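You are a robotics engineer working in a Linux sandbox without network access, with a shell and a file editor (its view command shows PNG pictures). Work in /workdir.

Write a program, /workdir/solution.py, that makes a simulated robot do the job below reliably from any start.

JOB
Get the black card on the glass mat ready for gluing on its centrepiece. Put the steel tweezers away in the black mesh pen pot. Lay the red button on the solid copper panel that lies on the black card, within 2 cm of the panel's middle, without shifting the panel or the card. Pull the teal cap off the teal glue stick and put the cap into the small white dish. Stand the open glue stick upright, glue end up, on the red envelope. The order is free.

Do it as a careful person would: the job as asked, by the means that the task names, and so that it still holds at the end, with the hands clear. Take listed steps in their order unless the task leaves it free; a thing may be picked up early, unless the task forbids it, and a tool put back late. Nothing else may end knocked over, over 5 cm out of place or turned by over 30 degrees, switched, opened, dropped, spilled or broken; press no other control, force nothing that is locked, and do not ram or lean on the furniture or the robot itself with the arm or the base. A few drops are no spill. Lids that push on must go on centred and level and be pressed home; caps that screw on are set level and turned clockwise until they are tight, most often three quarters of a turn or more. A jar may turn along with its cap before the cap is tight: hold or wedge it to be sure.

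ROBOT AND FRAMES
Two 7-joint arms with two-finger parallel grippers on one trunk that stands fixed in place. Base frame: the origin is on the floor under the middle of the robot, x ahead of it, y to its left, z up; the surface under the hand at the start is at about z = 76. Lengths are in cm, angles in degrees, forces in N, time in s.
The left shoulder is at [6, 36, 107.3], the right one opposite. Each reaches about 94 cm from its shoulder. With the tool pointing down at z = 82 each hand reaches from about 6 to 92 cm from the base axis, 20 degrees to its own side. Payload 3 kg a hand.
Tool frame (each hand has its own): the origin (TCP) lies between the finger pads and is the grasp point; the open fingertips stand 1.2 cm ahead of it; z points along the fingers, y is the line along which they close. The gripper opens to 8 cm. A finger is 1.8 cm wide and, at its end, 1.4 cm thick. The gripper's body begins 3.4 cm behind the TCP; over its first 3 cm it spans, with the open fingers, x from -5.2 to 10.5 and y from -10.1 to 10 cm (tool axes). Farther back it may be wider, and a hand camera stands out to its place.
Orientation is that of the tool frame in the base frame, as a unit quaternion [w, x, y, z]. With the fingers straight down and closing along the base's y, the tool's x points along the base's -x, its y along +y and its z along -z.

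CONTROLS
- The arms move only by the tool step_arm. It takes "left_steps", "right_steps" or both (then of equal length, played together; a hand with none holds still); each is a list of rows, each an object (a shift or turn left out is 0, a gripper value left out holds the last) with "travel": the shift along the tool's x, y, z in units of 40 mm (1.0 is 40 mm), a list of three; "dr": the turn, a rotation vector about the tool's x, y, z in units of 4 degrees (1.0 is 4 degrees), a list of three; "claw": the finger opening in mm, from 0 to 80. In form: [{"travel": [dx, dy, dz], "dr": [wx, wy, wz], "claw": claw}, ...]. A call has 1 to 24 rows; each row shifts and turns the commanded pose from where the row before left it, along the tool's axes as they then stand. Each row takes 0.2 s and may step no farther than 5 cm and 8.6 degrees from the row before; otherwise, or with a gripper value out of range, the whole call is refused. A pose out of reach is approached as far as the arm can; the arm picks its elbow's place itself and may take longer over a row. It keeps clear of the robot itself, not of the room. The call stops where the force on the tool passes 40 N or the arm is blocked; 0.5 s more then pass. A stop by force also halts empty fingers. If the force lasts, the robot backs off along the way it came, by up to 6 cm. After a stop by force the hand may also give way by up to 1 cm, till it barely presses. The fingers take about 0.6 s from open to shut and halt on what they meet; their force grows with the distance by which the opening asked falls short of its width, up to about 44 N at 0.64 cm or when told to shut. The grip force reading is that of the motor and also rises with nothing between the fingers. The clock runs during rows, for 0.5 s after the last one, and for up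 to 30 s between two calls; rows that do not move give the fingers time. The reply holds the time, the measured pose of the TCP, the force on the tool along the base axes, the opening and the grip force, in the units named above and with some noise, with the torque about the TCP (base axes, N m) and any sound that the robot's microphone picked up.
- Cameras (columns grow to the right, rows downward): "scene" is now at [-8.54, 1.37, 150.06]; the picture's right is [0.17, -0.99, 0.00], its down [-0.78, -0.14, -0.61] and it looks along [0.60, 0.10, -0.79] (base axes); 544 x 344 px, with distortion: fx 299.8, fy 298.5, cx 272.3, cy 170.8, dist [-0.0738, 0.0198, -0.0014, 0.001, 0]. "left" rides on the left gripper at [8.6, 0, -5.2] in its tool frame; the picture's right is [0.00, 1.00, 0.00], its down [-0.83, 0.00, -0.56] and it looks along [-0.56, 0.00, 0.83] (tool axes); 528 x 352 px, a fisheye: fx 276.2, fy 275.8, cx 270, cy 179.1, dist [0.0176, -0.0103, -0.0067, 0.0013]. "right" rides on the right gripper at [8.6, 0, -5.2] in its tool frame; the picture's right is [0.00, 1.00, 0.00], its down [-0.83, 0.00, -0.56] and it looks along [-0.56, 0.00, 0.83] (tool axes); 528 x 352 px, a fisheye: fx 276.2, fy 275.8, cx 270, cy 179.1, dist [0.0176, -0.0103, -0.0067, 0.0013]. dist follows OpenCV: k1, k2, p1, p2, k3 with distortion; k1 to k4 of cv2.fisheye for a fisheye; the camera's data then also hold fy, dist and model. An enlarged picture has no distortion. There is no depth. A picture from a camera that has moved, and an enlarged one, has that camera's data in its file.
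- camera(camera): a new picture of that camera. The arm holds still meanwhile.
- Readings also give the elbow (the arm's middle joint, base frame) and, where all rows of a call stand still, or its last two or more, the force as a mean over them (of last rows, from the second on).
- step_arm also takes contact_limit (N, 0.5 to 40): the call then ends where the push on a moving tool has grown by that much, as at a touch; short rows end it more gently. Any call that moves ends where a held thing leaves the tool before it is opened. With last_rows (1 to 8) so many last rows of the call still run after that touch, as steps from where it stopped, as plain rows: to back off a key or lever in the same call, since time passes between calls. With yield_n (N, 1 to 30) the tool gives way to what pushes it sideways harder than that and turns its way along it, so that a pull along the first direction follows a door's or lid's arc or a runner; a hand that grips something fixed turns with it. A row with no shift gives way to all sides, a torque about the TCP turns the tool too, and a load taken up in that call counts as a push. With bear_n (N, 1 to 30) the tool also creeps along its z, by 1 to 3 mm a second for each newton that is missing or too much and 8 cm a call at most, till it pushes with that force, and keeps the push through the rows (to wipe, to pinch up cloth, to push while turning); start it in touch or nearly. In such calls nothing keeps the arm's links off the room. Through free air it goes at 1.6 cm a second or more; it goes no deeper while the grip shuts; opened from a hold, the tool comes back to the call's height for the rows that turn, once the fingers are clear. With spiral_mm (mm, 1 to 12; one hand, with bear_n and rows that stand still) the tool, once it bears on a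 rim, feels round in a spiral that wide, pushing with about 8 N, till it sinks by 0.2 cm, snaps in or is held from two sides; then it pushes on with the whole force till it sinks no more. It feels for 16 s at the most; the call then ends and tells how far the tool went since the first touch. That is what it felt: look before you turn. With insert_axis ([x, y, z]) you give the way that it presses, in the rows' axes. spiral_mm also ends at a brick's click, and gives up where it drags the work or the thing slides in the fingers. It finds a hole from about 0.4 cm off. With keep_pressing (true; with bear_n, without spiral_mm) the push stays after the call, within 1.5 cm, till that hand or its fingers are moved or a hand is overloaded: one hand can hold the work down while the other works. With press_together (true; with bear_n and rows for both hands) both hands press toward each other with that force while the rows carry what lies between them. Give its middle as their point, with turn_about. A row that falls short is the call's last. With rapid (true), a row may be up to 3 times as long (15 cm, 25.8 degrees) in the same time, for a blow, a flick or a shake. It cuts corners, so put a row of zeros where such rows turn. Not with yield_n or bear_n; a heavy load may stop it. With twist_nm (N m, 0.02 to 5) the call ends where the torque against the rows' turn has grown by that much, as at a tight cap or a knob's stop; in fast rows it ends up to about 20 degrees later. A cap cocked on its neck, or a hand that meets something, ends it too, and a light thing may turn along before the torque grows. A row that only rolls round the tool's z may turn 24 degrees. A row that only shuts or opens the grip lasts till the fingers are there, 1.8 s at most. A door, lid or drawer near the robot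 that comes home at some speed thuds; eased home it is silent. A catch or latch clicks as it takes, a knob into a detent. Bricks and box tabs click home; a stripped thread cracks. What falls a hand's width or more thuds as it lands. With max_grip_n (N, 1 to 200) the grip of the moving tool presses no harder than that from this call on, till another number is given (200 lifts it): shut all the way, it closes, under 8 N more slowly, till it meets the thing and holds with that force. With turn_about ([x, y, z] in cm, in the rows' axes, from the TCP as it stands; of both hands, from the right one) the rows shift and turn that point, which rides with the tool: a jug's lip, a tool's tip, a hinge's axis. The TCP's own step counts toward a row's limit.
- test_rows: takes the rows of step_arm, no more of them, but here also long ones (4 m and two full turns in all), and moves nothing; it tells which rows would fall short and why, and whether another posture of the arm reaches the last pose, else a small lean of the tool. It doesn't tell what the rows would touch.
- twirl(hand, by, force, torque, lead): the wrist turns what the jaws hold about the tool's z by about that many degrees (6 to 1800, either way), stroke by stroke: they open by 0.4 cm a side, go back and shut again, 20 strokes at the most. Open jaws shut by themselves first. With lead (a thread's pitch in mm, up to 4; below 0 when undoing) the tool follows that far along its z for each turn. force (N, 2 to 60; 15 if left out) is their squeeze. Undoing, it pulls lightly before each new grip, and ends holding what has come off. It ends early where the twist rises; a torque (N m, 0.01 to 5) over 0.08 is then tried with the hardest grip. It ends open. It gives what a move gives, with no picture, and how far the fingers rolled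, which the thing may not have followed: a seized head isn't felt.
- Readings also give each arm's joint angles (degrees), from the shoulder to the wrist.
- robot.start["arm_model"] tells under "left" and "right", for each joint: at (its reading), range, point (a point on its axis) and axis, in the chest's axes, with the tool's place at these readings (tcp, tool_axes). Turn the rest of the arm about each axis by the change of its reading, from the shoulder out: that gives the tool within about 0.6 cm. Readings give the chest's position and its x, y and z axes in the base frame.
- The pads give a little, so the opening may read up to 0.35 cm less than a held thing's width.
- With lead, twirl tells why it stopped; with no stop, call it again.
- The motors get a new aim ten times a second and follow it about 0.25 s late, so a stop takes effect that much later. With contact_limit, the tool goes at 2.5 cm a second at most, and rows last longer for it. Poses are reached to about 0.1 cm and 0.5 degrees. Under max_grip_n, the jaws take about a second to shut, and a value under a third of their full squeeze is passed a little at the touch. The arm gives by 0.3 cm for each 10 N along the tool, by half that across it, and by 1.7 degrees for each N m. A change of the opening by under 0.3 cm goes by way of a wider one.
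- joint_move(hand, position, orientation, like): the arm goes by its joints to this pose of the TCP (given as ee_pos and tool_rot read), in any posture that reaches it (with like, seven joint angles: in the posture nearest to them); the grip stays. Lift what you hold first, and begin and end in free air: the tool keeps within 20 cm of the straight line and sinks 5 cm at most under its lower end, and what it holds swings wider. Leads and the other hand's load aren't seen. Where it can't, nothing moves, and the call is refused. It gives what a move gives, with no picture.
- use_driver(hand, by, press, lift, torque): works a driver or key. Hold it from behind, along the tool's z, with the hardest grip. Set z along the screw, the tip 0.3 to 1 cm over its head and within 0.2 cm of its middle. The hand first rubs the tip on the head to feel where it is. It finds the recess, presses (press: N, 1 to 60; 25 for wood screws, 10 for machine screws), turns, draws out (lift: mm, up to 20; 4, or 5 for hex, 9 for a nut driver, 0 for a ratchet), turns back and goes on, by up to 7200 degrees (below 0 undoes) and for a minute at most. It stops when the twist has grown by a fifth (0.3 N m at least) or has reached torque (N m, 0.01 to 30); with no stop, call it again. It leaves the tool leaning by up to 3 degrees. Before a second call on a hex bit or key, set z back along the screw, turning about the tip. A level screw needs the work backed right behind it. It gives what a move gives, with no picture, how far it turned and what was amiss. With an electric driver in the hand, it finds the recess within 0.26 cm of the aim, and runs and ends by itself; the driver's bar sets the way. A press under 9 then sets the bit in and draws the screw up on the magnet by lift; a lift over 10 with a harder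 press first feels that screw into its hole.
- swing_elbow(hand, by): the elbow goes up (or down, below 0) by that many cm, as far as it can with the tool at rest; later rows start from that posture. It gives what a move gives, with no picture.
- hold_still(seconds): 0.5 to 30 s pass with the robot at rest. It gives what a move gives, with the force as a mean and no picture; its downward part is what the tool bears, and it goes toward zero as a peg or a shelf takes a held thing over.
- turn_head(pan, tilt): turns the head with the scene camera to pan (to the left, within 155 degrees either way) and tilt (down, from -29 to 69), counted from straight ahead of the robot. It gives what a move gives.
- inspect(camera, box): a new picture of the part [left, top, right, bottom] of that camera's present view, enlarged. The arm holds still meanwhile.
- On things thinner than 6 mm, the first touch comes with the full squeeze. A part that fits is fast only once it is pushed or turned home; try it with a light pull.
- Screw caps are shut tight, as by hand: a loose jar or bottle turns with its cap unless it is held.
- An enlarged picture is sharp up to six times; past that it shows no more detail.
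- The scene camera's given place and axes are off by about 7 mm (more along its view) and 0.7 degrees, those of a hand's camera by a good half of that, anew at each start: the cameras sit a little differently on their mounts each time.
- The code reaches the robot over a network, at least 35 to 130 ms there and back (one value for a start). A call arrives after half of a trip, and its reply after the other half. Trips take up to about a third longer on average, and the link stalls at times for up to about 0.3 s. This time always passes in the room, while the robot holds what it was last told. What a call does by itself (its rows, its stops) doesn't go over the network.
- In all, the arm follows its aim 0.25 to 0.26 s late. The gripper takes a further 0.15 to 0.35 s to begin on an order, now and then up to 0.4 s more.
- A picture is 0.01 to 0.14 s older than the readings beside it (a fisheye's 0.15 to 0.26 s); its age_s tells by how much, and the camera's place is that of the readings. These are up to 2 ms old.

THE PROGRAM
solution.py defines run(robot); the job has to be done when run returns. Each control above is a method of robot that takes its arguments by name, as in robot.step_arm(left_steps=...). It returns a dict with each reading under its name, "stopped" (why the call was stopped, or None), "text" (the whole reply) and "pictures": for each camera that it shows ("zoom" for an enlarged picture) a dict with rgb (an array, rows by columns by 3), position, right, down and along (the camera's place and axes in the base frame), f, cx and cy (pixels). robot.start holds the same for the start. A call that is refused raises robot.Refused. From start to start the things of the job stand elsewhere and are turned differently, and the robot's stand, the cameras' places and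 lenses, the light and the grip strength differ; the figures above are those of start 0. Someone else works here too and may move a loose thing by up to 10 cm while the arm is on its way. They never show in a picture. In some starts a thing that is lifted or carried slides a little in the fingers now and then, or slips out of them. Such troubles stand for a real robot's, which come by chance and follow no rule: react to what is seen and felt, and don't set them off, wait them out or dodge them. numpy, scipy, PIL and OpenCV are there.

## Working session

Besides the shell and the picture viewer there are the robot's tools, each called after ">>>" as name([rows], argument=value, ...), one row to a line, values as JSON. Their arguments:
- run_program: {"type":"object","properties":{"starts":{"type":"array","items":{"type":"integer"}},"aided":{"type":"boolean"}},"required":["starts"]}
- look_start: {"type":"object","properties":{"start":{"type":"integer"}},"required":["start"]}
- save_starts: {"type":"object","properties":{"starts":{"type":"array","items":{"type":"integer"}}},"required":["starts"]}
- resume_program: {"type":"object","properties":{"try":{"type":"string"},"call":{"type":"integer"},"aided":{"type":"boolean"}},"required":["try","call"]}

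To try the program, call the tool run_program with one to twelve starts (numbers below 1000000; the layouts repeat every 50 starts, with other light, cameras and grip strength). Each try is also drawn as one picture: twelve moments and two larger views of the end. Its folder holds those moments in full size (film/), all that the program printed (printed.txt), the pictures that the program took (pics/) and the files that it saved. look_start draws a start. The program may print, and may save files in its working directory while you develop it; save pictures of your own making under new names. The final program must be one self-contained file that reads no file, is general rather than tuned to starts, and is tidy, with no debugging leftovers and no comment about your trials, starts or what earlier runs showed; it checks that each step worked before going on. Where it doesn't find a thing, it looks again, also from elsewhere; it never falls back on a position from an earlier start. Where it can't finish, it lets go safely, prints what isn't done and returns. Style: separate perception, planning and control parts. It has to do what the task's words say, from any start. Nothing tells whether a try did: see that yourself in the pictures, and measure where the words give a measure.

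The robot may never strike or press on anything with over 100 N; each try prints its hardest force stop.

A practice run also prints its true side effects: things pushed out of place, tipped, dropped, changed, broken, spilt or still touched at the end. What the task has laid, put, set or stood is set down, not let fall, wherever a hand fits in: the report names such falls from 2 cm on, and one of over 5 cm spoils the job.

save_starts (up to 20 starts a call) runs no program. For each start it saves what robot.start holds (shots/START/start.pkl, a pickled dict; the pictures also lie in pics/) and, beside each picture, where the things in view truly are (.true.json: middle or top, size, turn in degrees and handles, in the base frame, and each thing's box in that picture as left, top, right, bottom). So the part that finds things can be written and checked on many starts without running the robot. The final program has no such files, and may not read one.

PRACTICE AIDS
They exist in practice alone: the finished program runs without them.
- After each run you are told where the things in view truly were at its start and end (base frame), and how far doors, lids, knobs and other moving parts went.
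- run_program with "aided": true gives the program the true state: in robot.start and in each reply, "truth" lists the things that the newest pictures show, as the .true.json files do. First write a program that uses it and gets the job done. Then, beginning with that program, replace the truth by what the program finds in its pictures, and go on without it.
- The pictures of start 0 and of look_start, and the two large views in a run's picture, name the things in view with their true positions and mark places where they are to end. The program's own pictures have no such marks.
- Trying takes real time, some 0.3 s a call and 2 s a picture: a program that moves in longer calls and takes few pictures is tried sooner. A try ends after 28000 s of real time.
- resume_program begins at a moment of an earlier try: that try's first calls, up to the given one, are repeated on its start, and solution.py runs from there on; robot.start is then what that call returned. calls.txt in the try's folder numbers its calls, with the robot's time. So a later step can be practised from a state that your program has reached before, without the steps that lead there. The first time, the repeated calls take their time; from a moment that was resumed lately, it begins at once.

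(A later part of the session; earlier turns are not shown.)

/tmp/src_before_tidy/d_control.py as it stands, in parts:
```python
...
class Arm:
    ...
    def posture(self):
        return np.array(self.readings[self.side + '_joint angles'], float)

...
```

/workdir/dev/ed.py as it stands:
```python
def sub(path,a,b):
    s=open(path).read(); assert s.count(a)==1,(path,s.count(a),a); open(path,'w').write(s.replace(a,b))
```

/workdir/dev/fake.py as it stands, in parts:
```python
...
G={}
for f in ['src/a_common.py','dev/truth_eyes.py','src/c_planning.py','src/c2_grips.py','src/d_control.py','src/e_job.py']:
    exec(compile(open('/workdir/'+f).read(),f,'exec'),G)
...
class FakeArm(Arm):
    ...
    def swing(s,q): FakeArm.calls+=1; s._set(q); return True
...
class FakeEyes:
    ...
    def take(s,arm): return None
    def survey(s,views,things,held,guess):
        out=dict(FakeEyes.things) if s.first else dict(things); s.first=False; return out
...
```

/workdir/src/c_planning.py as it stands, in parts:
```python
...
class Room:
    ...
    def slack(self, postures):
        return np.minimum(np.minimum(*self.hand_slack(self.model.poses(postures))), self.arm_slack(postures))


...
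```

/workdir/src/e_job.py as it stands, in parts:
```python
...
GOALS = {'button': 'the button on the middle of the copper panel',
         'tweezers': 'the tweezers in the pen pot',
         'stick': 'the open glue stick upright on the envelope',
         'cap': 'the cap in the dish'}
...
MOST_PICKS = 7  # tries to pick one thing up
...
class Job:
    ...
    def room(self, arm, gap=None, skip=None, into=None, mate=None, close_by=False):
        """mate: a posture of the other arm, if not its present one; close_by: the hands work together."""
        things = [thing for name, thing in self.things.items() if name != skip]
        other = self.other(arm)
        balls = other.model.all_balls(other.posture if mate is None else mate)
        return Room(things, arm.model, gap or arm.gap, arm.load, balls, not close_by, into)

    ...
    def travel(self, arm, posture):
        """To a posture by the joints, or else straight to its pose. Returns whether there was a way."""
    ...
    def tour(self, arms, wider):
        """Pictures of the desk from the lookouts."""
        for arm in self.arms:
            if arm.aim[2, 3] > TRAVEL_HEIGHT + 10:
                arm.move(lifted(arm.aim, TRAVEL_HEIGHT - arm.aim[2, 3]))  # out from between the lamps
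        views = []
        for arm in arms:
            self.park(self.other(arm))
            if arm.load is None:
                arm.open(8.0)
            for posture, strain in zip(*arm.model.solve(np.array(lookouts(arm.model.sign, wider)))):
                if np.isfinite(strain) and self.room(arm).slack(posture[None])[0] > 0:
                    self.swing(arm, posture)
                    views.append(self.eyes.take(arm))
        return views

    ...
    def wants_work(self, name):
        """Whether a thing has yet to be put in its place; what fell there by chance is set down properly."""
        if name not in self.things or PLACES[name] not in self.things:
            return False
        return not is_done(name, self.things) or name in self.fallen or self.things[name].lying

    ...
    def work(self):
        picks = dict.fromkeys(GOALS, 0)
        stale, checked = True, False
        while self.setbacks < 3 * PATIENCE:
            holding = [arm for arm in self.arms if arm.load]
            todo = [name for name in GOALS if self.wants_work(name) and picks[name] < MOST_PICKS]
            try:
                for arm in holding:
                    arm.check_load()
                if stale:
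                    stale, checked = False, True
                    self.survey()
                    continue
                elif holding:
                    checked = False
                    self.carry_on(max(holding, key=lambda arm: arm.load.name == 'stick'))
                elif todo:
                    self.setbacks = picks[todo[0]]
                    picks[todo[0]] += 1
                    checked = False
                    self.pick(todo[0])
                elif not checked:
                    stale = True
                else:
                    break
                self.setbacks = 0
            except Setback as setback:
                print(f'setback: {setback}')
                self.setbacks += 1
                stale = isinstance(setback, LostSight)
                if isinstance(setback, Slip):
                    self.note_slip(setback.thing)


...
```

>>> run_program(starts=[114,322,318,315,351,359,276,214,360,209], aided=true)

```text
start 114: the program ran to its end; ended at 456 s after 182 calls; force stops 0; side effects: none; picture: runs/031_start114/film.png
truly, at the start (base frame, cm): steel craft tweezers middle [86.6, -12.2, 76.8], turned -122.0 degrees; pen pot middle [48.3, 9.6, 80.9], turned -12.0 degrees; button middle [53.1, 17.0, 76.2], turned -116.0 degrees; copper spacer panel middle [68.7, 9.5, 76.6], turned -93.0 degrees; glue stick middle [55.0, -18.0, 80.3], turned -90.0 degrees; small dish middle [73.2, -16.4, 77.7], turned -94.0 degrees; red envelope middle [39.8, 22.0, 76.0], turned -7.0 degrees; glue stick cap middle [55.0, -18.0, 84.1], turned -90.0 degrees; red gel pen cap middle [51.9, 9.4, 86.7], turned -12.0 degrees; yellow gel pen cap middle [51.7, 8.3, 86.8], turned -12.0 degrees; short lamp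 head middle [80.8, -27.5, 133.6], turned to 0.0 degrees (shut -60.0, open 60.0); red gel pen middle [49.1, 10.0, 82.3], turned -12.0 degrees; white background panel middle [71.5, -30.0, 76.0], turned -92.0 degrees; yellow gel pen middle [48.9, 8.9, 82.3], turned -12.0 degrees; cream card base middle [67.5, -45.5, 76.0], turned -88.0 degrees; cream greeting label middle [80.5, -28.5, 76.0], turned -87.0 degrees
truly, at the end (base frame, cm): steel craft tweezers middle [46.8, 10.2, 81.5], turned 71.0 degrees; pen pot middle [48.3, 9.7, 80.9], turned -12.0 degrees; button middle [68.7, 9.4, 76.8], turned -102.0 degrees; copper spacer panel middle [68.7, 9.5, 76.6], turned -93.0 degrees; glue stick middle [39.7, 22.3, 80.4], turned 81.0 degrees; small dish middle [73.2, -16.4, 77.7], turned -94.0 degrees; red envelope middle [39.8, 22.0, 76.0], turned -7.0 degrees; craft glue bottle middle [52.7, -62.0, 77.5], turned -90.0 degrees; cream card base middle [67.5, -45.5, 76.0], turned -88.0 degrees; white insert paper middle [69.0, -65.5, 76.0]; ruler middle [61.5, 82.0, 76.1], turned -89.0 degrees
truly, parts that move: short lamp head turns from -60 (shut) to 60 (open) degrees: 0 at the start, 0 to 0 on the way, 0 at the end; tweezer leg turns from 0 (shut) to 4 (open) degrees: -0 at the start, -0 to -0 on the way, -0 at the end; press crank turns from 0 (shut) to 360 (open) degrees: 0 at the start, 0 to 0 on the way, 0 at the end; sliding press bed slides from 0 (shut) to 170 (open) mm: 0 at the start, 0 to 0 on the way, 0 at the end
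[57] holding the button
[67] set the button down
[79] ~~ look: tweezers seen [89.05 -9.36 76.78] true [88.6, -9.9, 76.8]
[79] things have changed on the way to the tweezers; planning anew
[82] things have changed on the way to the tweezers; planning anew
[90] holding the tweezers
[116] set the tweezers down
[126] holding the stick
[139] pulled the cap off
[148] set the stick down
[159] set the cap down
[182] done: the button on the middle of the copper panel
[182] done: the tweezers in the pen pot
[182] done: the open glue stick upright on the envelope
[182] done: the cap in the dish
[182] cpu 147.7

start 322: the program ran to its end; ended at 340 s after 145 calls; force stops 0; side effects: none; picture: runs/031_start322/film.png
truly, at the start (base frame, cm): steel craft tweezers middle [71.6, -2.1, 76.8], turned -122.0 degrees; pen pot middle [36.7, -18.5, 80.9], turned 128.0 degrees; button middle [36.1, 25.2, 76.2], turned 179.0 degrees; copper spacer panel middle [53.7, 19.5, 76.6], turned -93.0 degrees; glue stick middle [40.0, -8.0, 80.3], turned -90.0 degrees; small dish middle [52.5, -3.0, 77.7], turned -90.0 degrees; red envelope middle [25.2, 28.0, 76.0], turned 157.0 degrees; yellow gel pen cap middle [34.9, -15.4, 86.8], turned 128.0 degrees; red gel pen cap middle [34.1, -16.0, 86.7], turned 128.0 degrees; glue stick cap middle [40.0, -8.0, 84.1], turned -90.0 degrees; yellow gel pen middle [36.7, -17.6, 82.3], turned 128.0 degrees; red gel pen middle [35.8, -18.3, 82.3], turned 128.0 degrees; short lamp head middle [65.8, -17.5, 133.6], turned to 0.0 degrees (shut -60.0, open 60.0); white background panel middle [56.5, -20.0, 76.0], turned -92.0 degrees; cream card base middle [52.5, -35.5, 76.0], turned -88.0 degrees; cream greeting label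 middle [65.5, -18.5, 76.0], turned -87.0 degrees
truly, at the end (base frame, cm): steel craft tweezers middle [36.9, -16.0, 82.1], turned -39.0 degrees; pen pot middle [36.7, -18.5, 80.9], turned 128.0 degrees; button middle [53.7, 19.6, 76.8], turned 149.0 degrees; copper spacer panel middle [53.7, 19.5, 76.6], turned -93.0 degrees; glue stick middle [25.3, 27.9, 80.4], turned 45.0 degrees; small dish middle [52.5, -3.0, 77.7], turned -90.0 degrees; red envelope middle [25.2, 28.0, 76.0], turned 157.0 degrees; craft glue bottle middle [37.7, -52.0, 77.5], turned -90.0 degrees; white insert paper middle [54.0, -55.5, 76.0]; cream card base middle [52.5, -35.5, 76.0], turned -88.0 degrees; sliding press bed middle [64.4, 70.0, 81.3], slid to 0.0 (shut 0.0, open 17.0); red gel pen middle [35.8, -18.3, 82.3], turned 127.0 degrees; red gel pen cap middle [34.0, -16.1, 86.8], turned 127.0 degrees; yellow gel pen middle [36.6, -17.6, 82.2], turned 128.0 degrees; yellow gel pen cap middle [34.8, -15.4, 86.7], turned 128.0 degrees; press crank middle [72.0, 66.8, 85.1], turned to 0.0 degrees (shut 0.0, open 360.0)
truly, parts that move: short lamp head turns from -60 (shut) to 60 (open) degrees: 0 at the start, 0 to 0 on the way, 0 at the end; sliding press bed slides from 0 (shut) to 170 (open) mm: 0 at the start, 0 to 0 on the way, 0 at the end; press crank turns from 0 (shut) to 360 (open) degrees: 0 at the start, 0 to 0 on the way, 0 at the end; tweezer leg turns from 0 (shut) to 4 (open) degrees: -0 at the start, -0 to 0.1 on the way, -0 at the end
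[30] holding the button
[40] set the button down
[52] holding the tweezers
[77] set the tweezers down
[85] holding the stick
[99] pulled the cap off
[110] set the stick down
[115] ~~ cap in left off [0.44 0.   0.39] tilt 0
[117] ~~ cap in left off [0.45 0.02 0.31] tilt 0
[122] set the cap down
[145] done: the button on the middle of the copper panel
[145] done: the tweezers in the pen pot
[145] done: the open glue stick upright on the envelope
[145] done: the cap in the dish
[145] cpu 99.7

start 318: the program ran to its end; ended at 356 s after 150 calls; force stops 0; side effects: none; picture: runs/031_start318/film.png
truly, at the start (base frame, cm): steel craft tweezers middle [71.6, -7.2, 76.8], turned -122.0 degrees; pen pot middle [28.7, -21.8, 80.9], turned 52.0 degrees; button middle [19.8, 23.3, 76.2], turned 145.0 degrees; copper spacer panel middle [53.7, 14.5, 76.6], turned -93.0 degrees; glue stick middle [40.0, -13.0, 80.3], turned -90.0 degrees; small dish middle [56.4, -10.2, 77.7], turned -97.0 degrees; red envelope middle [26.6, 13.9, 76.0], turned -14.0 degrees; glue stick cap middle [40.0, -13.0, 84.1], turned -90.0 degrees; yellow gel pen cap middle [31.3, -19.3, 86.8], turned 52.0 degrees; red gel pen cap middle [30.5, -18.7, 86.7], turned 52.0 degrees; white background panel middle [56.5, -25.0, 76.0], turned -92.0 degrees; yellow gel pen middle [29.6, -21.6, 82.3], turned 52.0 degrees; red gel pen middle [28.7, -20.9, 82.3], turned 52.0 degrees; clear glue cap middle [67.7, 26.1, 78.1], turned -90.0 degrees; cream greeting label middle [65.5, -23.5, 76.0], turned -87.0 degrees; black card panel middle [53.7, 14.7, 76.5], turned -94.0 degrees
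truly, at the end (base frame, cm): steel craft tweezers middle [28.6, -19.2, 82.2], turned -145.0 degrees; pen pot middle [28.7, -21.8, 80.9], turned 52.0 degrees; button middle [53.5, 14.4, 76.8], turned 84.0 degrees; copper spacer panel middle [53.7, 14.5, 76.6], turned -93.0 degrees; glue stick middle [26.7, 14.0, 80.4], turned 135.0 degrees; small dish middle [56.4, -10.2, 77.7], turned -97.0 degrees; red envelope middle [26.6, 13.9, 76.0], turned -14.0 degrees; craft glue bottle middle [37.7, -57.0, 77.5], turned -90.0 degrees; white insert paper middle [54.0, -60.5, 76.0]; cream card base middle [52.5, -40.5, 76.0], turned -88.0 degrees; sliding press bed middle [64.4, 65.0, 81.3], slid to 0.0 (shut 0.0, open 17.0); yellow gel pen cap middle [31.4, -19.4, 86.8], turned 51.0 degrees; yellow gel pen middle [29.6, -21.6, 82.3], turned 51.0 degrees; red gel pen cap middle [30.6, -18.7, 86.7], turned 50.0 degrees; red gel pen middle [28.8, -21.0, 82.2], turned 50.0 degrees; press crank middle [72.0, 61.8, 85.1], turned to 0.0 degrees (shut 0.0, open 360.0)
truly, parts that move: sliding press bed slides from 0 (shut) to 170 (open) mm: 0 at the start, 0 to 0 on the way, 0 at the end; press crank turns from 0 (shut) to 360 (open) degrees: 0 at the start, 0 to 0 on the way, 0 at the end; tweezer leg turns from 0 (shut) to 4 (open) degrees: -0 at the start, -0 to 0.1 on the way, -0 at the end
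[30] holding the button
[40] set the button down
[45] things have changed on the way to the tweezers; planning anew
[54] holding the tweezers
[80] set the tweezers down
[91] holding the stick
[103] pulled the cap off
[114] set the stick down
[126] set the cap down
[150] done: the button on the middle of the copper panel
[150] done: the tweezers in the pen pot
[150] done: the open glue stick upright on the envelope
[150] done: the cap in the dish
[150] cpu 107.8

start 315: the program ran to its end; ended at 339 s after 148 calls; force stops 0; side effects: none; picture: runs/031_start315/film.png
truly, at the start (base frame, cm): steel craft tweezers middle [71.6, -12.1, 76.8], turned -122.0 degrees; pen pot middle [34.3, -8.4, 80.9], turned -154.0 degrees; button middle [38.7, 30.3, 76.2], turned -8.0 degrees; copper spacer panel middle [53.7, 9.5, 76.6], turned -93.0 degrees; glue stick middle [40.0, -18.0, 80.3], turned -90.0 degrees; small dish middle [49.8, -12.4, 77.7], turned 0.0 degrees; red envelope middle [25.8, 15.9, 76.0], turned -135.0 degrees; short lamp head middle [65.8, -27.5, 133.6], turned to 0.0 degrees (shut -60.0, open 60.0); glue stick cap middle [40.0, -18.0, 84.1], turned -90.0 degrees; red gel pen cap middle [31.3, -10.4, 86.7], turned -154.0 degrees; yellow gel pen cap middle [30.9, -9.5, 86.8], turned -154.0 degrees; red gel pen middle [33.9, -9.2, 82.3], turned -154.0 degrees; yellow gel pen middle [33.4, -8.2, 82.3], turned -154.0 degrees; black card panel middle [53.7, 9.7, 76.5], turned -94.0 degrees; clear glue cap middle [67.7, 21.1, 78.1], turned -90.0 degrees; white background panel middle [56.5, -30.0, 76.0], turned -92.0 degrees
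truly, at the end (base frame, cm): steel craft tweezers middle [31.8, -7.7, 82.2], turned 50.0 degrees; pen pot middle [34.3, -8.4, 80.9], turned -154.0 degrees; button middle [53.6, 9.5, 76.8], turned -53.0 degrees; copper spacer panel middle [53.7, 9.5, 76.6], turned -93.0 degrees; glue stick middle [26.0, 16.5, 80.4], turned 135.0 degrees; small dish middle [49.8, -12.4, 77.7], turned 0.0 degrees; red envelope middle [25.8, 15.9, 76.0], turned -135.0 degrees; craft glue bottle middle [37.7, -62.0, 77.5], turned -90.0 degrees; cream card base middle [52.5, -45.5, 76.0], turned -88.0 degrees; white insert paper middle [54.0, -65.5, 76.0]; sliding press bed middle [64.4, 60.0, 81.3], slid to 0.0 (shut 0.0, open 17.0); ruler middle [46.5, 82.0, 76.1], turned -89.0 degrees; press crank middle [72.0, 56.8, 85.1], turned to 0.0 degrees (shut 0.0, open 360.0); white background panel middle [56.5, -30.0, 76.0], turned -92.0 degrees; red mounting card middle [60.0, 76.5, 76.0], turned -96.0 degrees; kraft gift tag middle [65.5, -38.5, 76.0], turned -94.0 degrees
truly, parts that move: short lamp head turns from -60 (shut) to 60 (open) degrees: 0 at the start, 0 to 0 on the way, 0 at the end; sliding press bed slides from 0 (shut) to 170 (open) mm: 0 at the start, 0 to 0 on the way, 0 at the end; press crank turns from 0 (shut) to 360 (open) degrees: 0 at the start, 0 to 0 on the way, 0 at the end; tweezer leg turns from 0 (shut) to 4 (open) degrees: -0 at the start, -0 to 0.1 on the way, -0 at the end
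[31] holding the button
[41] set the button down
[53] holding the tweezers
[59] ~~ tweezers in right off [ 0.42 -0.01 -0.  ] tilt 30
[60] ~~ tweezers in right off [ 0.42 -0.01 -0.  ] tilt 30
[80] set the tweezers down
[90] holding the stick
[102] pulled the cap off
[113] set the stick down
[125] set the cap down
[148] done: the button on the middle of the copper panel
[148] done: the tweezers in the pen pot
[148] done: the open glue stick upright on the envelope
[148] done: the cap in the dish
[148] cpu 95.8

start 351: the program ran to its end; ended at 212 s after 89 calls; force stops 0; side effects: none; picture: runs/031_start351/film.png
truly, at the start (base frame, cm): steel craft tweezers middle [81.6, -17.1, 76.8], turned -122.0 degrees; pen pot middle [48.3, 1.8, 80.9], turned 177.0 degrees; button middle [28.9, 9.5, 76.2], turned -86.0 degrees; copper spacer panel middle [63.7, 4.5, 76.6], turned -93.0 degrees; glue stick middle [50.0, -23.0, 80.3], turned -90.0 degrees; small dish middle [66.1, -20.1, 77.7], turned -33.0 degrees; red envelope middle [43.0, 22.7, 76.0], turned 15.0 degrees; short lamp head middle [75.8, -32.5, 133.6], turned to 0.0 degrees (shut -60.0, open 60.0); long lamp head middle [80.3, 35.2, 133.6], turned to 0.0 degrees (shut -60.0, open 60.0); glue stick cap middle [50.0, -23.0, 84.1], turned -90.0 degrees; yellow gel pen cap middle [44.8, 2.5, 86.8], turned 177.0 degrees; clear glue cap middle [77.7, 16.1, 78.1], turned -90.0 degrees; red gel pen cap middle [44.7, 1.5, 86.7], turned 177.0 degrees; black card panel middle [63.7, 4.7, 76.5], turned -94.0 degrees; yellow gel pen middle [47.6, 2.4, 82.3], turned 177.0 degrees; red gel pen middle [47.5, 1.3, 82.3], turned 177.0 degrees
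truly, at the end (base frame, cm): steel craft tweezers middle [49.1, 0.4, 81.5], turned -148.0 degrees; pen pot middle [48.3, 1.8, 80.9], turned 177.0 degrees; button middle [63.7, 4.5, 76.8], turned -104.0 degrees; copper spacer panel middle [63.7, 4.5, 76.6], turned -93.0 degrees; glue stick middle [50.3, -22.3, 80.3], turned -89.0 degrees; small dish middle [66.1, -20.1, 77.7], turned -33.0 degrees; red envelope middle [43.0, 22.7, 76.0], turned 15.0 degrees; craft glue bottle middle [47.7, -67.0, 77.5], turned -90.0 degrees; cream card base middle [62.5, -50.5, 76.0], turned -88.0 degrees; glue stick cap middle [50.3, -22.3, 84.1], turned -89.0 degrees; ruler middle [56.5, 77.0, 76.1], turned -89.0 degrees; white insert paper middle [64.0, -70.5, 76.0]; sliding press bed middle [74.3, 55.0, 81.3], slid to 0.0 (shut 0.0, open 17.0); white background panel middle [66.5, -35.0, 76.0], turned -92.0 degrees
truly, parts that move: short lamp head turns from -60 (shut) to 60 (open) degrees: 0 at the start, 0 to 0 on the way, 0 at the end; long lamp head turns from -60 (shut) to 60 (open) degrees: 0 at the start, 0 to 0 on the way, 0 at the end; sliding press bed slides from 0 (shut) to 170 (open) mm: 0 at the start, 0 to 0 on the way, 0 at the end; tweezer leg turns from 0 (shut) to 4 (open) degrees: -0 at the start, -0 to -0 on the way, -0 at the end
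[30] holding the button
[41] set the button down
[53] holding the tweezers
[59] ~~ tweezers in right off [-0.63  0.03  0.14] tilt 49
[60] ~~ tweezers in right off [-0.63  0.03  0.14] tilt 49
[78] set the tweezers down
[87] setback: the stick slipped out of the fingers
[88] setback: the right arm was stopped (stopped (right hand): the held thing left the tool; the commanded pose is now the measured one)
[89] done: the button on the middle of the copper panel
[89] done: the tweezers in the pen pot
[89] NOT done: the open glue stick upright on the envelope
[89] NOT done: the cap in the dish
[89] cpu 66.9

start 359: the program ran to its end; ended at 347 s after 146 calls; force stops 0; side effects: none; picture: runs/031_start359/film.png
truly, at the start (base frame, cm): steel craft tweezers middle [71.6, -7.2, 76.8], turned -122.0 degrees; pen pot middle [29.5, -13.5, 80.9], turned 22.0 degrees; button middle [42.0, 16.5, 76.2], turned 93.0 degrees; copper spacer panel middle [53.7, 14.5, 76.6], turned -93.0 degrees; glue stick middle [40.0, -13.0, 80.3], turned -90.0 degrees; small dish middle [51.4, -8.3, 77.7], turned 143.0 degrees; red envelope middle [28.3, 25.8, 76.0], turned 59.0 degrees; glue stick cap middle [40.0, -13.0, 84.1], turned -90.0 degrees; yellow gel pen cap middle [33.0, -12.6, 86.8], turned 22.0 degrees; red gel pen cap middle [32.6, -11.6, 86.7], turned 23.0 degrees; yellow gel pen middle [30.4, -13.7, 82.3], turned 22.0 degrees; red gel pen middle [30.0, -12.7, 82.3], turned 23.0 degrees; clear glue cap middle [67.7, 26.1, 78.1], turned -90.0 degrees; white background panel middle [56.5, -25.0, 76.0], turned -92.0 degrees; black card panel middle [53.7, 14.7, 76.5], turned -94.0 degrees; glass craft mat middle [64.1, 14.7, 76.2], turned -90.0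 degrees
truly, at the end (base frame, cm): steel craft tweezers middle [27.9, -13.8, 81.5], turned 98.0 degrees; pen pot middle [29.5, -13.5, 80.9], turned 22.0 degrees; button middle [53.6, 14.4, 76.8], turned 78.0 degrees; copper spacer panel middle [53.7, 14.6, 76.6], turned -93.0 degrees; glue stick middle [28.4, 25.7, 80.4], turned 135.0 degrees; small dish middle [51.4, -8.3, 77.7], turned 143.0 degrees; red envelope middle [28.3, 25.8, 76.0], turned 59.0 degrees; craft glue bottle middle [37.7, -57.0, 77.5], turned -90.0 degrees; white insert paper middle [54.0, -60.5, 76.0]; cream card base middle [52.5, -40.5, 76.0], turned -88.0 degrees; sliding press bed middle [64.4, 65.0, 81.3], slid to 0.0 (shut 0.0, open 17.0); press crank middle [72.0, 61.8, 85.1], turned to 0.0 degrees (shut 0.0, open 360.0); lid middle [73.0, -57.0, 81.5], turned -90.0 degrees; ruler middle [46.5, 87.0, 76.1], turned -89.0 degrees; white background panel middle [56.5, -25.0, 76.0], turned -92.0 degrees; gold beads jar middle [73.0, -57.0, 78.9], turned -90.0 degrees
truly, parts that move: sliding press bed slides from 0 (shut) to 170 (open) mm: 0 at the start, 0 to 0 on the way, 0 at the end; press crank turns from 0 (shut) to 360 (open) degrees: 0 at the start, 0 to 0 on the way, 0 at the end; tweezer leg turns from 0 (shut) to 4 (open) degrees: -0 at the start, -0 to 0.1 on the way, -0 at the end
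[31] holding the button
[41] set the button down
[53] holding the tweezers
[80] set the tweezers down
[91] holding the stick
[103] pulled the cap off
[112] set the stick down
[122] set the cap down
[146] done: the button on the middle of the copper panel
[146] done: the tweezers in the pen pot
[146] done: the open glue stick upright on the envelope
[146] done: the cap in the dish
[146] cpu 106.5

start 276: the program ran to its end; ended at 398 s after 168 calls; force stops 0; side effects: none; picture: runs/031_start276/film.png
truly, at the start (base frame, cm): steel craft tweezers middle [76.6, -7.1, 76.8], turned -122.0 degrees; pen pot middle [31.9, -20.1, 80.9], turned 56.0 degrees; button middle [36.3, 12.0, 76.2], turned -126.0 degrees; copper spacer panel middle [58.7, 14.5, 76.6], turned -93.0 degrees; glue stick middle [45.0, -13.0, 80.3], turned -90.0 degrees; small dish middle [59.8, -8.8, 77.7], turned -175.0 degrees; red envelope middle [39.8, 33.3, 76.0], turned -103.0 degrees; glue stick cap middle [45.0, -13.0, 84.1], turned -90.0 degrees; yellow gel pen cap middle [34.3, -17.4, 86.8], turned 56.0 degrees; red gel pen cap middle [33.4, -16.8, 86.7], turned 56.0 degrees; clear glue cap middle [72.7, 26.1, 78.1], turned -90.0 degrees; black card panel middle [58.7, 14.7, 76.5], turned -94.0 degrees; yellow gel pen middle [32.8, -19.8, 82.3], turned 56.0 degrees; red gel pen middle [31.8, -19.2, 82.3], turned 56.0 degrees; glass craft mat middle [69.1, 14.7, 76.2], turned -90.0 degrees; copper tree base middle [78.0, 21.0, 76.6], turned -63.0 degrees
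truly, at the end (base frame, cm): steel craft tweezers middle [45.2, -15.8, 76.3], turned 147.0 degrees; pen pot middle [31.9, -20.1, 80.9], turned 56.0 degrees; button middle [58.6, 14.6, 76.8], turned 174.0 degrees; copper spacer panel middle [58.7, 14.5, 76.6], turned -93.0 degrees; glue stick middle [39.6, 33.5, 80.4], turned 91.0 degrees; small dish middle [59.8, -8.8, 77.7], turned -175.0 degrees; red envelope middle [39.8, 33.3, 76.0], turned -103.0 degrees; craft glue bottle middle [42.7, -57.0, 77.5], turned -90.0 degrees; white insert paper middle [59.0, -60.5, 76.0]; cream card base middle [57.5, -40.5, 76.0], turned -88.0 degrees; yellow gel pen middle [32.8, -19.8, 82.3], turned 56.0 degrees; yellow gel pen cap middle [34.3, -17.4, 86.8], turned 56.0 degrees; red gel pen middle [31.8, -19.2, 82.3], turned 56.0 degrees; red gel pen cap middle [33.4, -16.8, 86.7], turned 56.0 degrees; sliding press bed middle [69.4, 65.0, 81.3], slid to 0.0 (shut 0.0, open 17.0); ruler middle [51.5, 87.0, 76.1], turned -89.0 degrees
truly, parts that move: sliding press bed slides from 0 (shut) to 170 (open) mm: 0 at the start, 0 to 0 on the way, 0 at the end; tweezer leg turns from 0 (shut) to 4 (open) degrees: -0 at the start, -0 to 0.1 on the way, -0 at the end
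[30] holding the button
[40] set the button down
[52] holding the tweezers
[71] heard thud, thud, thud
[71] setback: the tweezers slipped out of the fingers
[91] setback: no way to reach it clear of other things
[91] setback: no way to reach it clear of other things
[91] setback: no way to reach it clear of other things
[91] setback: no way to reach it clear of other things
[91] setback: no way to reach it clear of other things
[91] setback: no way to reach it clear of other things
[99] holding the stick
[112] pulled the cap off
[121] set the stick down
[130] things have changed on the way to the dish; planning anew
[135] things have changed on the way to the dish; planning anew
[145] set the cap down
[168] done: the button on the middle of the copper panel
[168] NOT done: the tweezers in the pen pot
[168] done: the open glue stick upright on the envelope
[168] done: the cap in the dish
[168] cpu 152.8

start 214: the program ran to its end; ended at 367 s after 146 calls; force stops 0; side effects: none; picture: runs/031_start214/film.png
truly, at the start (base frame, cm): steel craft tweezers middle [86.6, -12.1, 76.8], turned -122.0 degrees; pen pot middle [48.3, 9.6, 80.9], turned -12.0 degrees; button middle [53.1, 17.0, 76.2], turned -116.0 degrees; copper spacer panel middle [68.7, 9.5, 76.6], turned -93.0 degrees; glue stick middle [55.0, -18.0, 80.3], turned -90.0 degrees; small dish middle [73.2, -16.4, 77.7], turned -94.0 degrees; red envelope middle [39.8, 22.0, 76.0], turned -7.0 degrees; red gel pen cap middle [51.9, 9.4, 86.7], turned -12.0 degrees; yellow gel pen cap middle [51.7, 8.3, 86.8], turned -12.0 degrees; glue stick cap middle [55.0, -18.0, 84.1], turned -90.0 degrees; red gel pen middle [49.1, 10.0, 82.3], turned -12.0 degrees; yellow gel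 pen middle [48.9, 8.9, 82.3], turned -12.0 degrees; white background panel middle [71.5, -30.0, 76.0], turned -92.0 degrees; black card panel middle [68.7, 9.7, 76.5], turned -94.0 degrees
truly, at the end (base frame, cm): steel craft tweezers middle [49.6, 7.7, 82.1], turned -173.0 degrees; pen pot middle [48.3, 9.6, 80.9], turned -12.0 degrees; button middle [68.5, 9.3, 76.8], turned -109.0 degrees; copper spacer panel middle [68.7, 9.5, 76.6], turned -93.0 degrees; glue stick middle [39.5, 22.0, 80.4], turned -120.0 degrees; small dish middle [73.2, -16.4, 77.7], turned -94.0 degrees; red envelope middle [39.8, 22.0, 76.0], turned -7.0 degrees; craft glue bottle middle [52.7, -62.0, 77.5], turned -90.0 degrees; cream card base middle [67.5, -45.5, 76.0], turned -88.0 degrees; white insert paper middle [69.0, -65.5, 76.0]; ruler middle [61.5, 82.0, 76.1], turned -89.0 degrees
truly, parts that move: tweezer leg turns from 0 (shut) to 4 (open) degrees: -0 at the start, -0 to 0.1 on the way, -0 at the end; sliding press bed slides from 0 (shut) to 170 (open) mm: 0 at the start, 0 to 0 on the way, 0 at the end; press crank turns from 0 (shut) to 360 (open) degrees: 0 at the start, 0 to 0 on the way, 0 at the end
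[31] holding the button
[33] ~~ button in left off [-0.4  -0.06  0.21] tilt 0
[41] set the button down
[57] holding the tweezers
[82] set the tweezers down
[91] holding the stick
[103] pulled the cap off
[112] set the stick down
[123] set the cap down
[146] done: the button on the middle of the copper panel
[146] done: the tweezers in the pen pot
[146] done: the open glue stick upright on the envelope
[146] done: the cap in the dish
[146] cpu 107.4

start 360: the program ran to its end; ended at 345 s after 153 calls; force stops 0; side effects: none; picture: runs/031_start360/film.png
truly, at the start (base frame, cm): steel craft tweezers middle [86.6, -12.2, 76.8], turned -122.0 degrees; pen pot middle [38.3, -17.8, 80.9], turned 101.0 degrees; button middle [49.8, 6.8, 76.2], turned -100.0 degrees; copper spacer panel middle [68.7, 9.5, 76.6], turned -93.0 degrees; glue stick middle [55.0, -18.0, 80.3], turned -90.0 degrees; small dish middle [68.5, -16.4, 77.7], turned 82.0 degrees; red envelope middle [44.1, 30.4, 76.0], turned 10.0 degrees; glue stick cap middle [55.0, -18.0, 84.1], turned -90.0 degrees; white background panel middle [71.5, -30.0, 76.0], turned -92.0 degrees; cream card base middle [67.5, -45.5, 76.0], turned -88.0 degrees; yellow gel pen cap middle [38.2, -14.2, 86.8], turned 101.0 degrees; red gel pen cap middle [37.1, -14.4, 86.7], turned 101.0 degrees; yellow gel pen middle [38.7, -17.0, 82.3], turned 101.0 degrees; red gel pen middle [37.6, -17.2, 82.3], turned 101.0 degrees; kraft gift tag middle [80.5, -38.5, 76.0], turned -94.0 degrees; cream greeting label middle [80.5, -28.5, 76.0], turned -87.0 degrees
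truly, at the end (base frame, cm): steel craft tweezers middle [37.7, -19.4, 81.5], turned 161.0 degrees; pen pot middle [38.3, -17.8, 80.9], turned 101.0 degrees; button middle [68.8, 9.3, 76.8], turned -160.0 degrees; copper spacer panel middle [68.7, 9.5, 76.6], turned -93.0 degrees; glue stick middle [44.1, 30.8, 80.4], turned -105.0 degrees; small dish middle [68.5, -16.4, 77.7], turned 82.0 degrees; red envelope middle [44.1, 30.4, 76.0], turned 10.0 degrees; craft glue bottle middle [52.7, -62.0, 77.5], turned -90.0 degrees; tweezer leg middle [38.1, -19.2, 81.8], turned to -0.0 degrees (shut 0.0, open 4.0); cream card base middle [67.5, -45.5, 76.0], turned -88.0 degrees; red gel pen middle [37.7, -17.2, 82.2], turned 105.0 degrees; yellow gel pen middle [38.7, -17.0, 82.3], turned 101.0 degrees; red gel pen cap middle [37.2, -14.4, 86.7], turned 105.0 degrees; yellow gel pen cap middle [38.2, -14.2, 86.7], turned 101.0 degrees; white insert paper middle [69.0, -65.5, 76.0]; ruler middle [61.5, 82.0, 76.1], turned -89.0 degrees
truly, parts that move: tweezer leg turns from 0 (shut) to 4 (open) degrees: -0 at the start, -0 to 0.3 on the way, -0 at the end; sliding press bed slides from 0 (shut) to 170 (open) mm: 0 at the start, 0 to 0 on the way, 0 at the end
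[32] holding the button
[42] set the button down
[54] holding the tweezers
[86] set the tweezers down
[96] holding the stick
[108] pulled the cap off
[117] set the stick down
[128] set the cap down
[153] done: the button on the middle of the copper panel
[153] done: the tweezers in the pen pot
[153] done: the open glue stick upright on the envelope
[153] done: the cap in the dish
[153] cpu 104.9

start 209: the program ran to its end; ended at 334 s after 146 calls; force stops 0; side effects: none; picture: runs/031_start209/film.png
truly, at the start (base frame, cm): steel craft tweezers middle [71.6, -7.1, 76.8], turned -122.0 degrees; pen pot middle [29.5, -13.5, 80.9], turned 23.0 degrees; button middle [42.0, 16.5, 76.2], turned 93.0 degrees; copper spacer panel middle [53.7, 14.5, 76.6], turned -93.0 degrees; glue stick middle [40.0, -13.0, 80.3], turned -90.0 degrees; small dish middle [51.4, -8.3, 77.7], turned 143.0 degrees; red envelope middle [28.3, 25.8, 76.0], turned 59.0 degrees; glue stick cap middle [40.0, -13.0, 84.1], turned -90.0 degrees; yellow gel pen cap middle [33.0, -12.6, 86.8], turned 22.0 degrees; red gel pen cap middle [32.6, -11.6, 86.7], turned 23.0 degrees; yellow gel pen middle [30.4, -13.7, 82.3], turned 22.0 degrees; red gel pen middle [30.0, -12.7, 82.3], turned 23.0 degrees; black card panel middle [53.7, 14.7, 76.5], turned -94.0 degrees; white background panel middle [56.5, -25.0, 76.0], turned -92.0 degrees; clear glue cap middle [67.7, 26.1, 78.1], turned -90.0 degrees; copper art deco frame middle [54.6, 4.6, 76.5], turned -95.0 degrees
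truly, at the end (base frame, cm): steel craft tweezers middle [29.3, -11.8, 81.6], turned -173.0 degrees; pen pot middle [29.5, -13.5, 80.9], turned 22.0 degrees; button middle [53.9, 14.6, 76.8], turned 78.0 degrees; copper spacer panel middle [53.7, 14.5, 76.6], turned -93.0 degrees; glue stick middle [28.3, 25.9, 80.4], turned 135.0 degrees; small dish middle [51.4, -8.3, 77.7], turned 143.0 degrees; red envelope middle [28.3, 25.8, 76.0], turned 59.0 degrees; craft glue bottle middle [37.7, -57.0, 77.5], turned -90.0 degrees; white insert paper middle [54.0, -60.5, 76.0]; cream card base middle [52.5, -40.5, 76.0], turned -88.0 degrees; sliding press bed middle [64.4, 65.0, 81.3], slid to 0.0 (shut 0.0, open 17.0); press crank middle [72.0, 61.8, 85.1], turned to 0.0 degrees (shut 0.0, open 360.0); lid middle [73.0, -57.0, 81.5], turned -90.0 degrees; ruler middle [46.5, 87.0, 76.1], turned -89.0 degrees; white background panel middle [56.5, -25.0, 76.0], turned -92.0 degrees; gold beads jar middle [73.0, -57.0, 78.9], turned -90.0 degrees
truly, parts that move: sliding press bed slides from 0 (shut) to 170 (open) mm: 0 at the start, 0 to 0 on the way, 0 at the end; press crank turns from 0 (shut) to 360 (open) degrees: 0 at the start, 0 to 0 on the way, 0 at the end; tweezer leg turns from 0 (shut) to 4 (open) degrees: -0 at the start, -0 to 0.2 on the way, -0 at the end
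[33] holding the button
[43] set the button down
[55] holding the tweezers
[79] set the tweezers down
[89] holding the stick
[101] pulled the cap off
[110] set the stick down
[122] set the cap down
[146] done: the button on the middle of the copper panel
[146] done: the tweezers in the pen pot
[146] done: the open glue stick upright on the envelope
[146] done: the cap in the dish
[146] cpu 102.2
```

```bash
cd /workdir; grep -v locate runs/031_start351/calls.log | sed -n '84,89p' | cut -c1-330; echo; grep -v locate runs/031_start276/calls.log | sed -n '64,75p' | cut -c1-330; grep -v locate runs/031_start276/calls.log | sed -n '126,140p' | cut -c1-200; awk '/^12[6-9] |^13[0-9] /{f=1} /^141 /{f=0} f' runs/031_start276/calls.log | grep "locate white"; grep -v locate runs/012_start5/calls.log | sed -n '101,104p' | cut -c1-330;  grep -v locate runs/009_start0/calls.log | sed -n '29,32p' | cut -c1-330
```

```text
84 t=202.0 camera home_in>look_again>close_look>take
85 t=205.1 step_arm _run_code>work>pick>creep right [49.9, -22.94, 84.49] gap 5.05 F [-0.1, -0.3, -0.2] J [0, 17, 4, 136, 57, 54, 33]  
86 t=206.5 step_arm _run_code>work>pick>grip right [49.85, -22.94, 84.49] gap 2.36 F [-0.4, 0.4, -0.4] J [0, 17, 4, 136, 57, 54, 33]  
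87 t=208.4 step_arm work>pick>retreat>move right [49.74, -23.03, 92.15] gap 0.0 F [0.5, -1.1, -0.5] J [0, 6, 3, 138, 52, 61, 41]  
88 t=209.2 joint_move swing>travel><genexpr>>swing right [49.72, -23.02, 92.14] gap 0.0 F [-0.6, -0.2, 0.0] J [0, 6, 3, 138, 52, 61, 41] stopped (right hand): the held thing left the tool; the commanded pose is now the measured one 
89 t=211.6 joint_move swing>travel><genexpr>>swing right [35.97, -53.97, 99.97] gap 0.0 F [-1.6, -0.1, 0.3] J [-23, -30, -8, 160, -5, 50, -27]  

64 t=147.3 step_arm work>carry_on>hand_over_tweezers>move right [51.9, -4.96, 94.1] gap 2.96 F [0.3, -0.2, -1.1] J [-35, 19, 66, 135, 23, 24, -82]  
65 t=150.8 joint_move swing>travel><genexpr>>swing right [50.32, -36.01, 97.11] gap 2.96 F [-0.7, 0.8, 0.8] J [-28, -11, 27, 146, 11, 44, -56]  
66 t=152.5 joint_move swing>travel><genexpr>>swing right [36.03, -53.94, 100.01] gap 2.96 F [-0.1, -1.4, -0.5] J [-24, -30, -7, 160, -5, 50, -27]  
67 t=154.6 joint_move swing>travel><genexpr>>swing left [51.95, 4.61, 97.54] gap 0.9 F [-0.7, -0.8, 0.1] J [11, 7, 12, 134, 85, 52, 47]  
68 t=156.1 joint_move swing>travel><genexpr>>swing left [38.05, 4.85, 99.34] gap 0.9 F [0.2, 0.2, -0.4] J [15, -10, 14, 147, 65, 59, 17]  
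69 t=157.4 joint_move swing>travel><genexpr>>swing left [34.14, -0.2, 101.12] gap 0.9 F [-0.3, 0.1, -0.2] J [20, -9, 20, 140, 45, 61, -9]  
70 t=158.8 joint_move swing>travel><genexpr>>swing left [31.16, -4.86, 101.97] gap 0.9 F [-0.8, 0.7, 0.4] J [26, -7, 26, 133, 25, 59, -35]  
71 t=160.8 joint_move swing>travel><genexpr>>swing left [34.09, -20.78, 101.96] gap 0.01 F [-0.2, -0.9, -0.5] J [42, 19, 24, 103, -9, 60, -51] stopped (left hand): the held thing left the tool; the commanded pose is now the measured one thud, thud, thud
72 t=162.2 step_arm work>survey>tour>open left [34.08, -20.79, 101.95] gap 7.99 F [-0.2, -0.3, 0.6] J [42, 19, 24, 103, -9, 60, -51]  
73 t=164.6 joint_move swing>travel><genexpr>>swing left [52.98, 22.02, 99.03] gap 7.99 F [-0.7, -0.5, 0.4] J [18, -4, -1, 136, 0, 48, 17]  
74 t=164.6 camera work>survey>tour>take
75 t=166.6 joint_move swing>travel><genexpr>>swing left [36.0, 21.99, 98.95] gap 7.99 F [0.4, 0.2, -0.5] J [15, -34, 11, 164, 8, 50, 19]  
126 t=297.5 joint_move swing>travel><genexpr>>swing right [59.73, -8.93, 94.37] gap 2.46 F [-0.1, -0.2, -0.6] J [29, 23, 10, 110, -54, 68, -51]  
127 t=298.4 joint_move swing>travel><genexpr>>swing right [59.74, -8.98, 90.37] gap 2.46 F [0.2, -0.2, -0.5] J [29, 27, 10, 110, -56, 65, -47]  
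128 t=298.4 camera home_in>look_again>close_look>take | cap in right: off [ 0.09 -0.02  0.04] tilt 0
129 t=303.8 step_arm carry_on>put_in_place>home_in>creep right [59.85, -8.69, 81.44] gap 2.46 F [0.2, -0.2, 0.1] J [30, 38, 8, 107, -60, 61, -40]  
130 t=303.8 camera home_in>look_again>close_look>take | cap in right: off [ 0.04 -0.01  0.08] tilt 0
131 t=306.1 step_arm carry_on>put_in_place>home_in>move right [59.8, -8.94, 90.24] gap 2.46 F [0.0, -0.6, 0.3] J [29, 28, 10, 110, -56, 66, -47]  
132 t=307.8 step_arm put_in_place>home_in>go_to>move right [59.87, -8.72, 90.28] gap 2.46 F [0.0, -0.3, 0.2] J [29, 28, 10, 109, -56, 66, -47]  
133 t=307.8 camera home_in>look_again>close_look>take | cap in right: off [0.11 0.04 0.07] tilt 1
134 t=313.1 step_arm carry_on>put_in_place>home_in>creep right [59.77, -8.87, 81.37] gap 2.46 F [-0.9, 0.0, 0.0] J [30, 38, 8, 107, -60, 61, -40]  
135 t=313.1 camera home_in>look_again>close_look>take | cap in right: off [0.09 0.02 0.03] tilt 1
136 t=315.2 step_arm carry_on>put_in_place>home_in>move right [59.75, -8.83, 90.28] gap 2.46 F [0.6, -0.6, -0.7] J [29, 28, 10, 110, -56, 66, -47]  
137 t=316.8 step_arm put_in_place>home_in>go_to>move right [59.75, -8.89, 90.37] gap 2.46 F [-0.6, 0.3, 0.2] J [29, 28, 10, 110, -56, 66, -47]  
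138 t=316.8 camera home_in>look_again>close_look>take | cap in right: off [ 0.08 -0.01  0.03] tilt 1
139 t=322.0 step_arm carry_on>put_in_place>home_in>creep right [59.7, -8.79, 81.35] gap 2.46 F [-0.6, -0.8, 0.4] J [30, 38, 8, 107, -60, 61, -40]  
140 t=322.0 camera home_in>look_again>close_look>take | cap in right: off [ 0.08  0.03 -0.  ] tilt 1
     locate white 5.6 1 [59.84 -8.64 76.5 ] 0.90 / 0.58
     locate white 5.6 1 [59.79 -8.74 76.5 ] 0.55 / 0.58
     locate white 5.6 1 [59.79 -8.74 76.5 ] 0.89 / 0.58
     locate white 5.6 1 [59.84 -8.74 76.5 ] 0.55 / 0.58
     locate white 5.6 1 [59.79 -8.74 76.5 ] 0.89 / 0.58
     locate white 5.6 1 [59.89 -8.69 76.5 ] 0.56 / 0.58
101 t=221.5 step_arm _run_code>work>pick>grip right [39.96, -7.84, 84.54] gap 2.46 F [-0.4, 0.2, 0.5] J [19, 26, 12, 120, 18, 75, 21]  
102 t=223.7 step_arm work>pick>retreat>move right [40.03, -7.77, 92.24] gap 0.0 F [-0.4, 0.6, -0.6] J [18, 18, 13, 119, 18, 84, 23] stopped in row 6 (right hand): the held thing left the tool; the commanded pose is now the measured one 
103 t=225.8 joint_move swing>travel><genexpr>>swing right [45.58, -34.14, 96.9] gap 0.0 F [0.7, -0.1, 0.5] J [2, -6, -2, 139, 6, 67, -2]  
104 t=227.2 joint_move swing>travel><genexpr>>swing right [36.05, -53.94, 100.0] gap 0.0 F [-0.2, 0.5, 0.1] J [-24, -30, -8, 159, -5, 51, -28]  
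29 t=54.8 camera home_in>look_again>close_look>take | button in right: off [0.07 0.04 0.07] tilt 0
30 t=55.8 step_arm carry_on>lay_button>set_down>creep right [58.74, 19.43, 79.88] gap 0.0 F [0.3, -1.5, -0.3] J [36, 57, 13, 75, -5, 42, -44] stopped in row 1 (right hand): the held thing left the tool; the commanded pose is now the measured one 
31 t=57.1 joint_move tour>park>swing>swing right [58.78, 19.39, 93.61] gap 0.0 F [-0.8, 0.1, -0.3] J [34, 44, 15, 76, -4, 53, -43]  
32 t=58.7 joint_move tour>park>swing>swing right [63.38, 0.42, 96.23] gap 0.0 F [-0.4, 0.6, 0.1] J [22, 27, 11, 100, -4, 49, -35]  
```

```bash
cd /workdir; cat > /tmp/e.py <<'E'
import sys,re; sys.path.insert(0,'dev')
from ed import sub
J='src/e_job.py'
sub(J,"""            todo = [name for name in GOALS if self.wants_work(name) and picks[name] < MOST_PICKS]
""","""            todo = [name for name in GOALS if self.wants_work(name) and picks[name] < MOST_PICKS]
            todo.sort(key=lambda name: picks[name] // 2)  # the other steps may clear the way for one that is stuck
""")
sub(J,"""                    stale, checked = False, True
                    self.survey()
                    continue
""","""                    self.survey()
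                    stale, checked = False, True
                    continue
""")
sub(J,"stale = isinstance(setback, LostSight)","stale = stale or isinstance(setback, LostSight)")
sub(J,"""                if np.isfinite(strain) and self.room(arm).slack(posture[None])[0] > 0:
                    self.swing(arm, posture)
                    views.append(self.eyes.take(arm))
""","""                if np.isfinite(strain) and self.room(arm).slack(posture[None])[0] > 0 and self.travel(arm, posture):
                    views.append(self.eyes.take(arm))
""")
E
python3 /tmp/e.py; sed -n 1,59p dev/fake.py | cut -c1-220; cat dev/fk.sh; cat dev/t28.py | cut -c1-220
```

```text
# kinematic stand-in: checks the planner on saved layouts
import pickle,time,sys,json,glob
G={}
for f in ['src/a_common.py','dev/truth_eyes.py','src/c_planning.py','src/c2_grips.py','src/d_control.py','src/e_job.py']:
    exec(compile(open('/workdir/'+f).read(),f,'exec'),G)
globals().update(G)
def truth_of(n):
    T={}
    for f in glob.glob(f'/workdir/shots/{n}/pics/*.true.json'):
        d=json.load(open(f))
        for t in (d if isinstance(d,list) else d['things']): T[t['name']]=t
    return T
NOISE=np.random.default_rng(1)
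class FakeRobot:
    class Refused(Exception): pass
    def __init__(s,n):
        s.start=pickle.load(open(f'/workdir/shots/{n}/start.pkl','rb'))
class FakeArm(Arm):
    calls=0
    seen=[]
    def _set(s,q):
        FakeArm.seen.append(np.r_[q,s.model.poses(q[None])[0,0,3]])
        p=s.model.poses(q[None])[0]; x,y,z,w=Rotation.from_matrix(p[:3,:3]).as_quat()
        s.readings[s.side+'_joint angles']=q; s.readings[s.side+'_ee_pos']=p[:3,3]; s.readings[s.side+'_tool_rot']=[w,x,y,z]; s.aim=p
    def _run(s,goals,step,**o):
        FakeArm.calls+=1
        poses=[s.aim]+list(goals)
        lo,hi=s.model.low,s.model.high
        s.model.low,s.model.high=lo-4,hi+4
        q,ok=s.model.follow(s.posture[None],path_through(poses,piece_counts(poses))[None])
        s.model.low,s.model.high=lo,hi
        s._set(q[0,-1])
        if not ok[0]: print('   !! could not follow',s.side,q[0,-1],goals[-1][:3,3])
    def feel_down(s,depth): s._run([shift(-0.8*Z)@s.aim],1); return True
    def swing(s,q): FakeArm.calls+=1; s._set(q); return True
    def open(s,gap): s.load=None; s.readings[s.side+'_finger_gap']=gap
    def grip(s,thing,a,b):
        s.readings[s.side+'_finger_gap']=s.width=(a+b)/2; s.load=replace(thing,pose=as_pose(NOISE.normal(0,1,6)*[.15,.05,.15,1,1.5,1])@inverse(s.pose)@thing.pose); return True
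    def settle(s): pass
class FakeEyes:
    things=None
    def __init__(s,*a): s.first=True
    def take(s,arm): return None
    def survey(s,views,things,held,guess):
        out=dict(FakeEyes.things) if s.first else dict(things); s.first=False; return out
    def close_look(s,arm,name,things): return {name:things[name]}
    def look_at_load(s,holder,taker): return holder.load
    def calibrate(s,*a): return True
G['Arm']=FakeArm; G['Eyes']=FakeEyes
def layout(n):
    T=truth_of(n); th={k:true_thing(k,T) for k in TRUE_NAMES if k!='cap'}
    th['mat']=Thing('mat',shift(th['panel'].at*[1,1,0]+[10.3,0,MAT])@turn(Z,90)); pot=th['pot']; h=heading(T['pen pot']['yaw']); m=np.cross(Z,h)
    pot.pens=[(pot.at-2.7*h+k*m+0.6*Z,pot.at+4.7*h+k*m+12.5*Z) for k in (-0.55,0.55)]
    return th
def shuffled(n):
    th=layout(n%30); rng=np.random.default_rng(n)
    if n<30: return th
    rad=dict(button=1.5,tweezers=6,pot=4.5,stick=1.6,dish=5.7,panel=8,envelope=8)
    for name in rng.choice(['button','tweezers','pot','stick','dish','envelope'],3,replace=False):
export OMP_NUM_THREADS=1; cd /workdir; a=${1:-0}; python3 dev/fake.py $(seq $a $((a+14))) > /tmp/f1.txt 2>&1 & python3 dev/fake.py $(seq $((a+15)) $((a+29))) > /tmp/f2.txt 2>&1; wait; cat /tmp/f1.txt /tmp/f2.txt | grep -v '^[0-9]* \[\] ' | cut -c1-330; cat /tmp/f1.txt /tmp/f2.txt | grep -c '^[0-9]* \[\] '
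from fake import *
# lying cap / stick at chance places: which grips and set-downs the planner finds
import fake
for n in map(int,sys.argv[1:]):
    th=layout(n%30); rng=np.random.default_rng(n); m=th['mat'].at; out=[]
    env=th['envelope']; th['button'].pose=shift(th['panel'].at); th['tweezers'].pose=frame(th['pot'].at+6.3*Z,X,Z)
    name=('cap','stick')[n%2]
    while True:
        p=np.array([rng.uniform(m[0]-40,m[0]-5),rng.uniform(m[1]-32,m[1]+15),0]); p[2]=(MAT if p[0]>m[0]-19 and abs(p[1]-m[1])<30 else DESK)+1.25
        t=Thing(name,shift(p)@turn(Z,rng.uniform(0,360))@turn(Y,90),capped=False)
        if n%10==0: t.pose[:3,3]=th['dish'].at+Z*(DISH_FLOOR+1.25)+heading(rng.uniform(0,360))*0.7; break
        b=t.balls(); c=carry(t.pose,b[:,:3])
        if min(level_distance(c,th['dish'].at).min()-6.7,level_distance(c,th['pot'].at).min()-5.2,c[:,0].min()-m[0]+44)>0: break
    if name=='cap': th['stick']=Thing('stick',shift(env.at)); th['cap']=t
    else: th['stick']=t; th['cap']=Thing('cap',shift(th['dish'].at+Z*(DISH_FLOOR+1.65)))
    FakeEyes.things=th; FakeArm.calls=0; t0=time.process_time(); G['say']=out.append
    j=G['Job'](FakeRobot(n%30)); j.work(); j.finish(); e=j.things[name]
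    print(n,name,'dish %.1f pot %.1f'%(level_distance(t.at,th['dish'].at),level_distance(t.at,th['pot'].at)),[f"{o} x{out.count(o)}" for o in dict.fromkeys(out) if not o.startswith(("done","set the"))],'tilt %.0f'%np.deg
```

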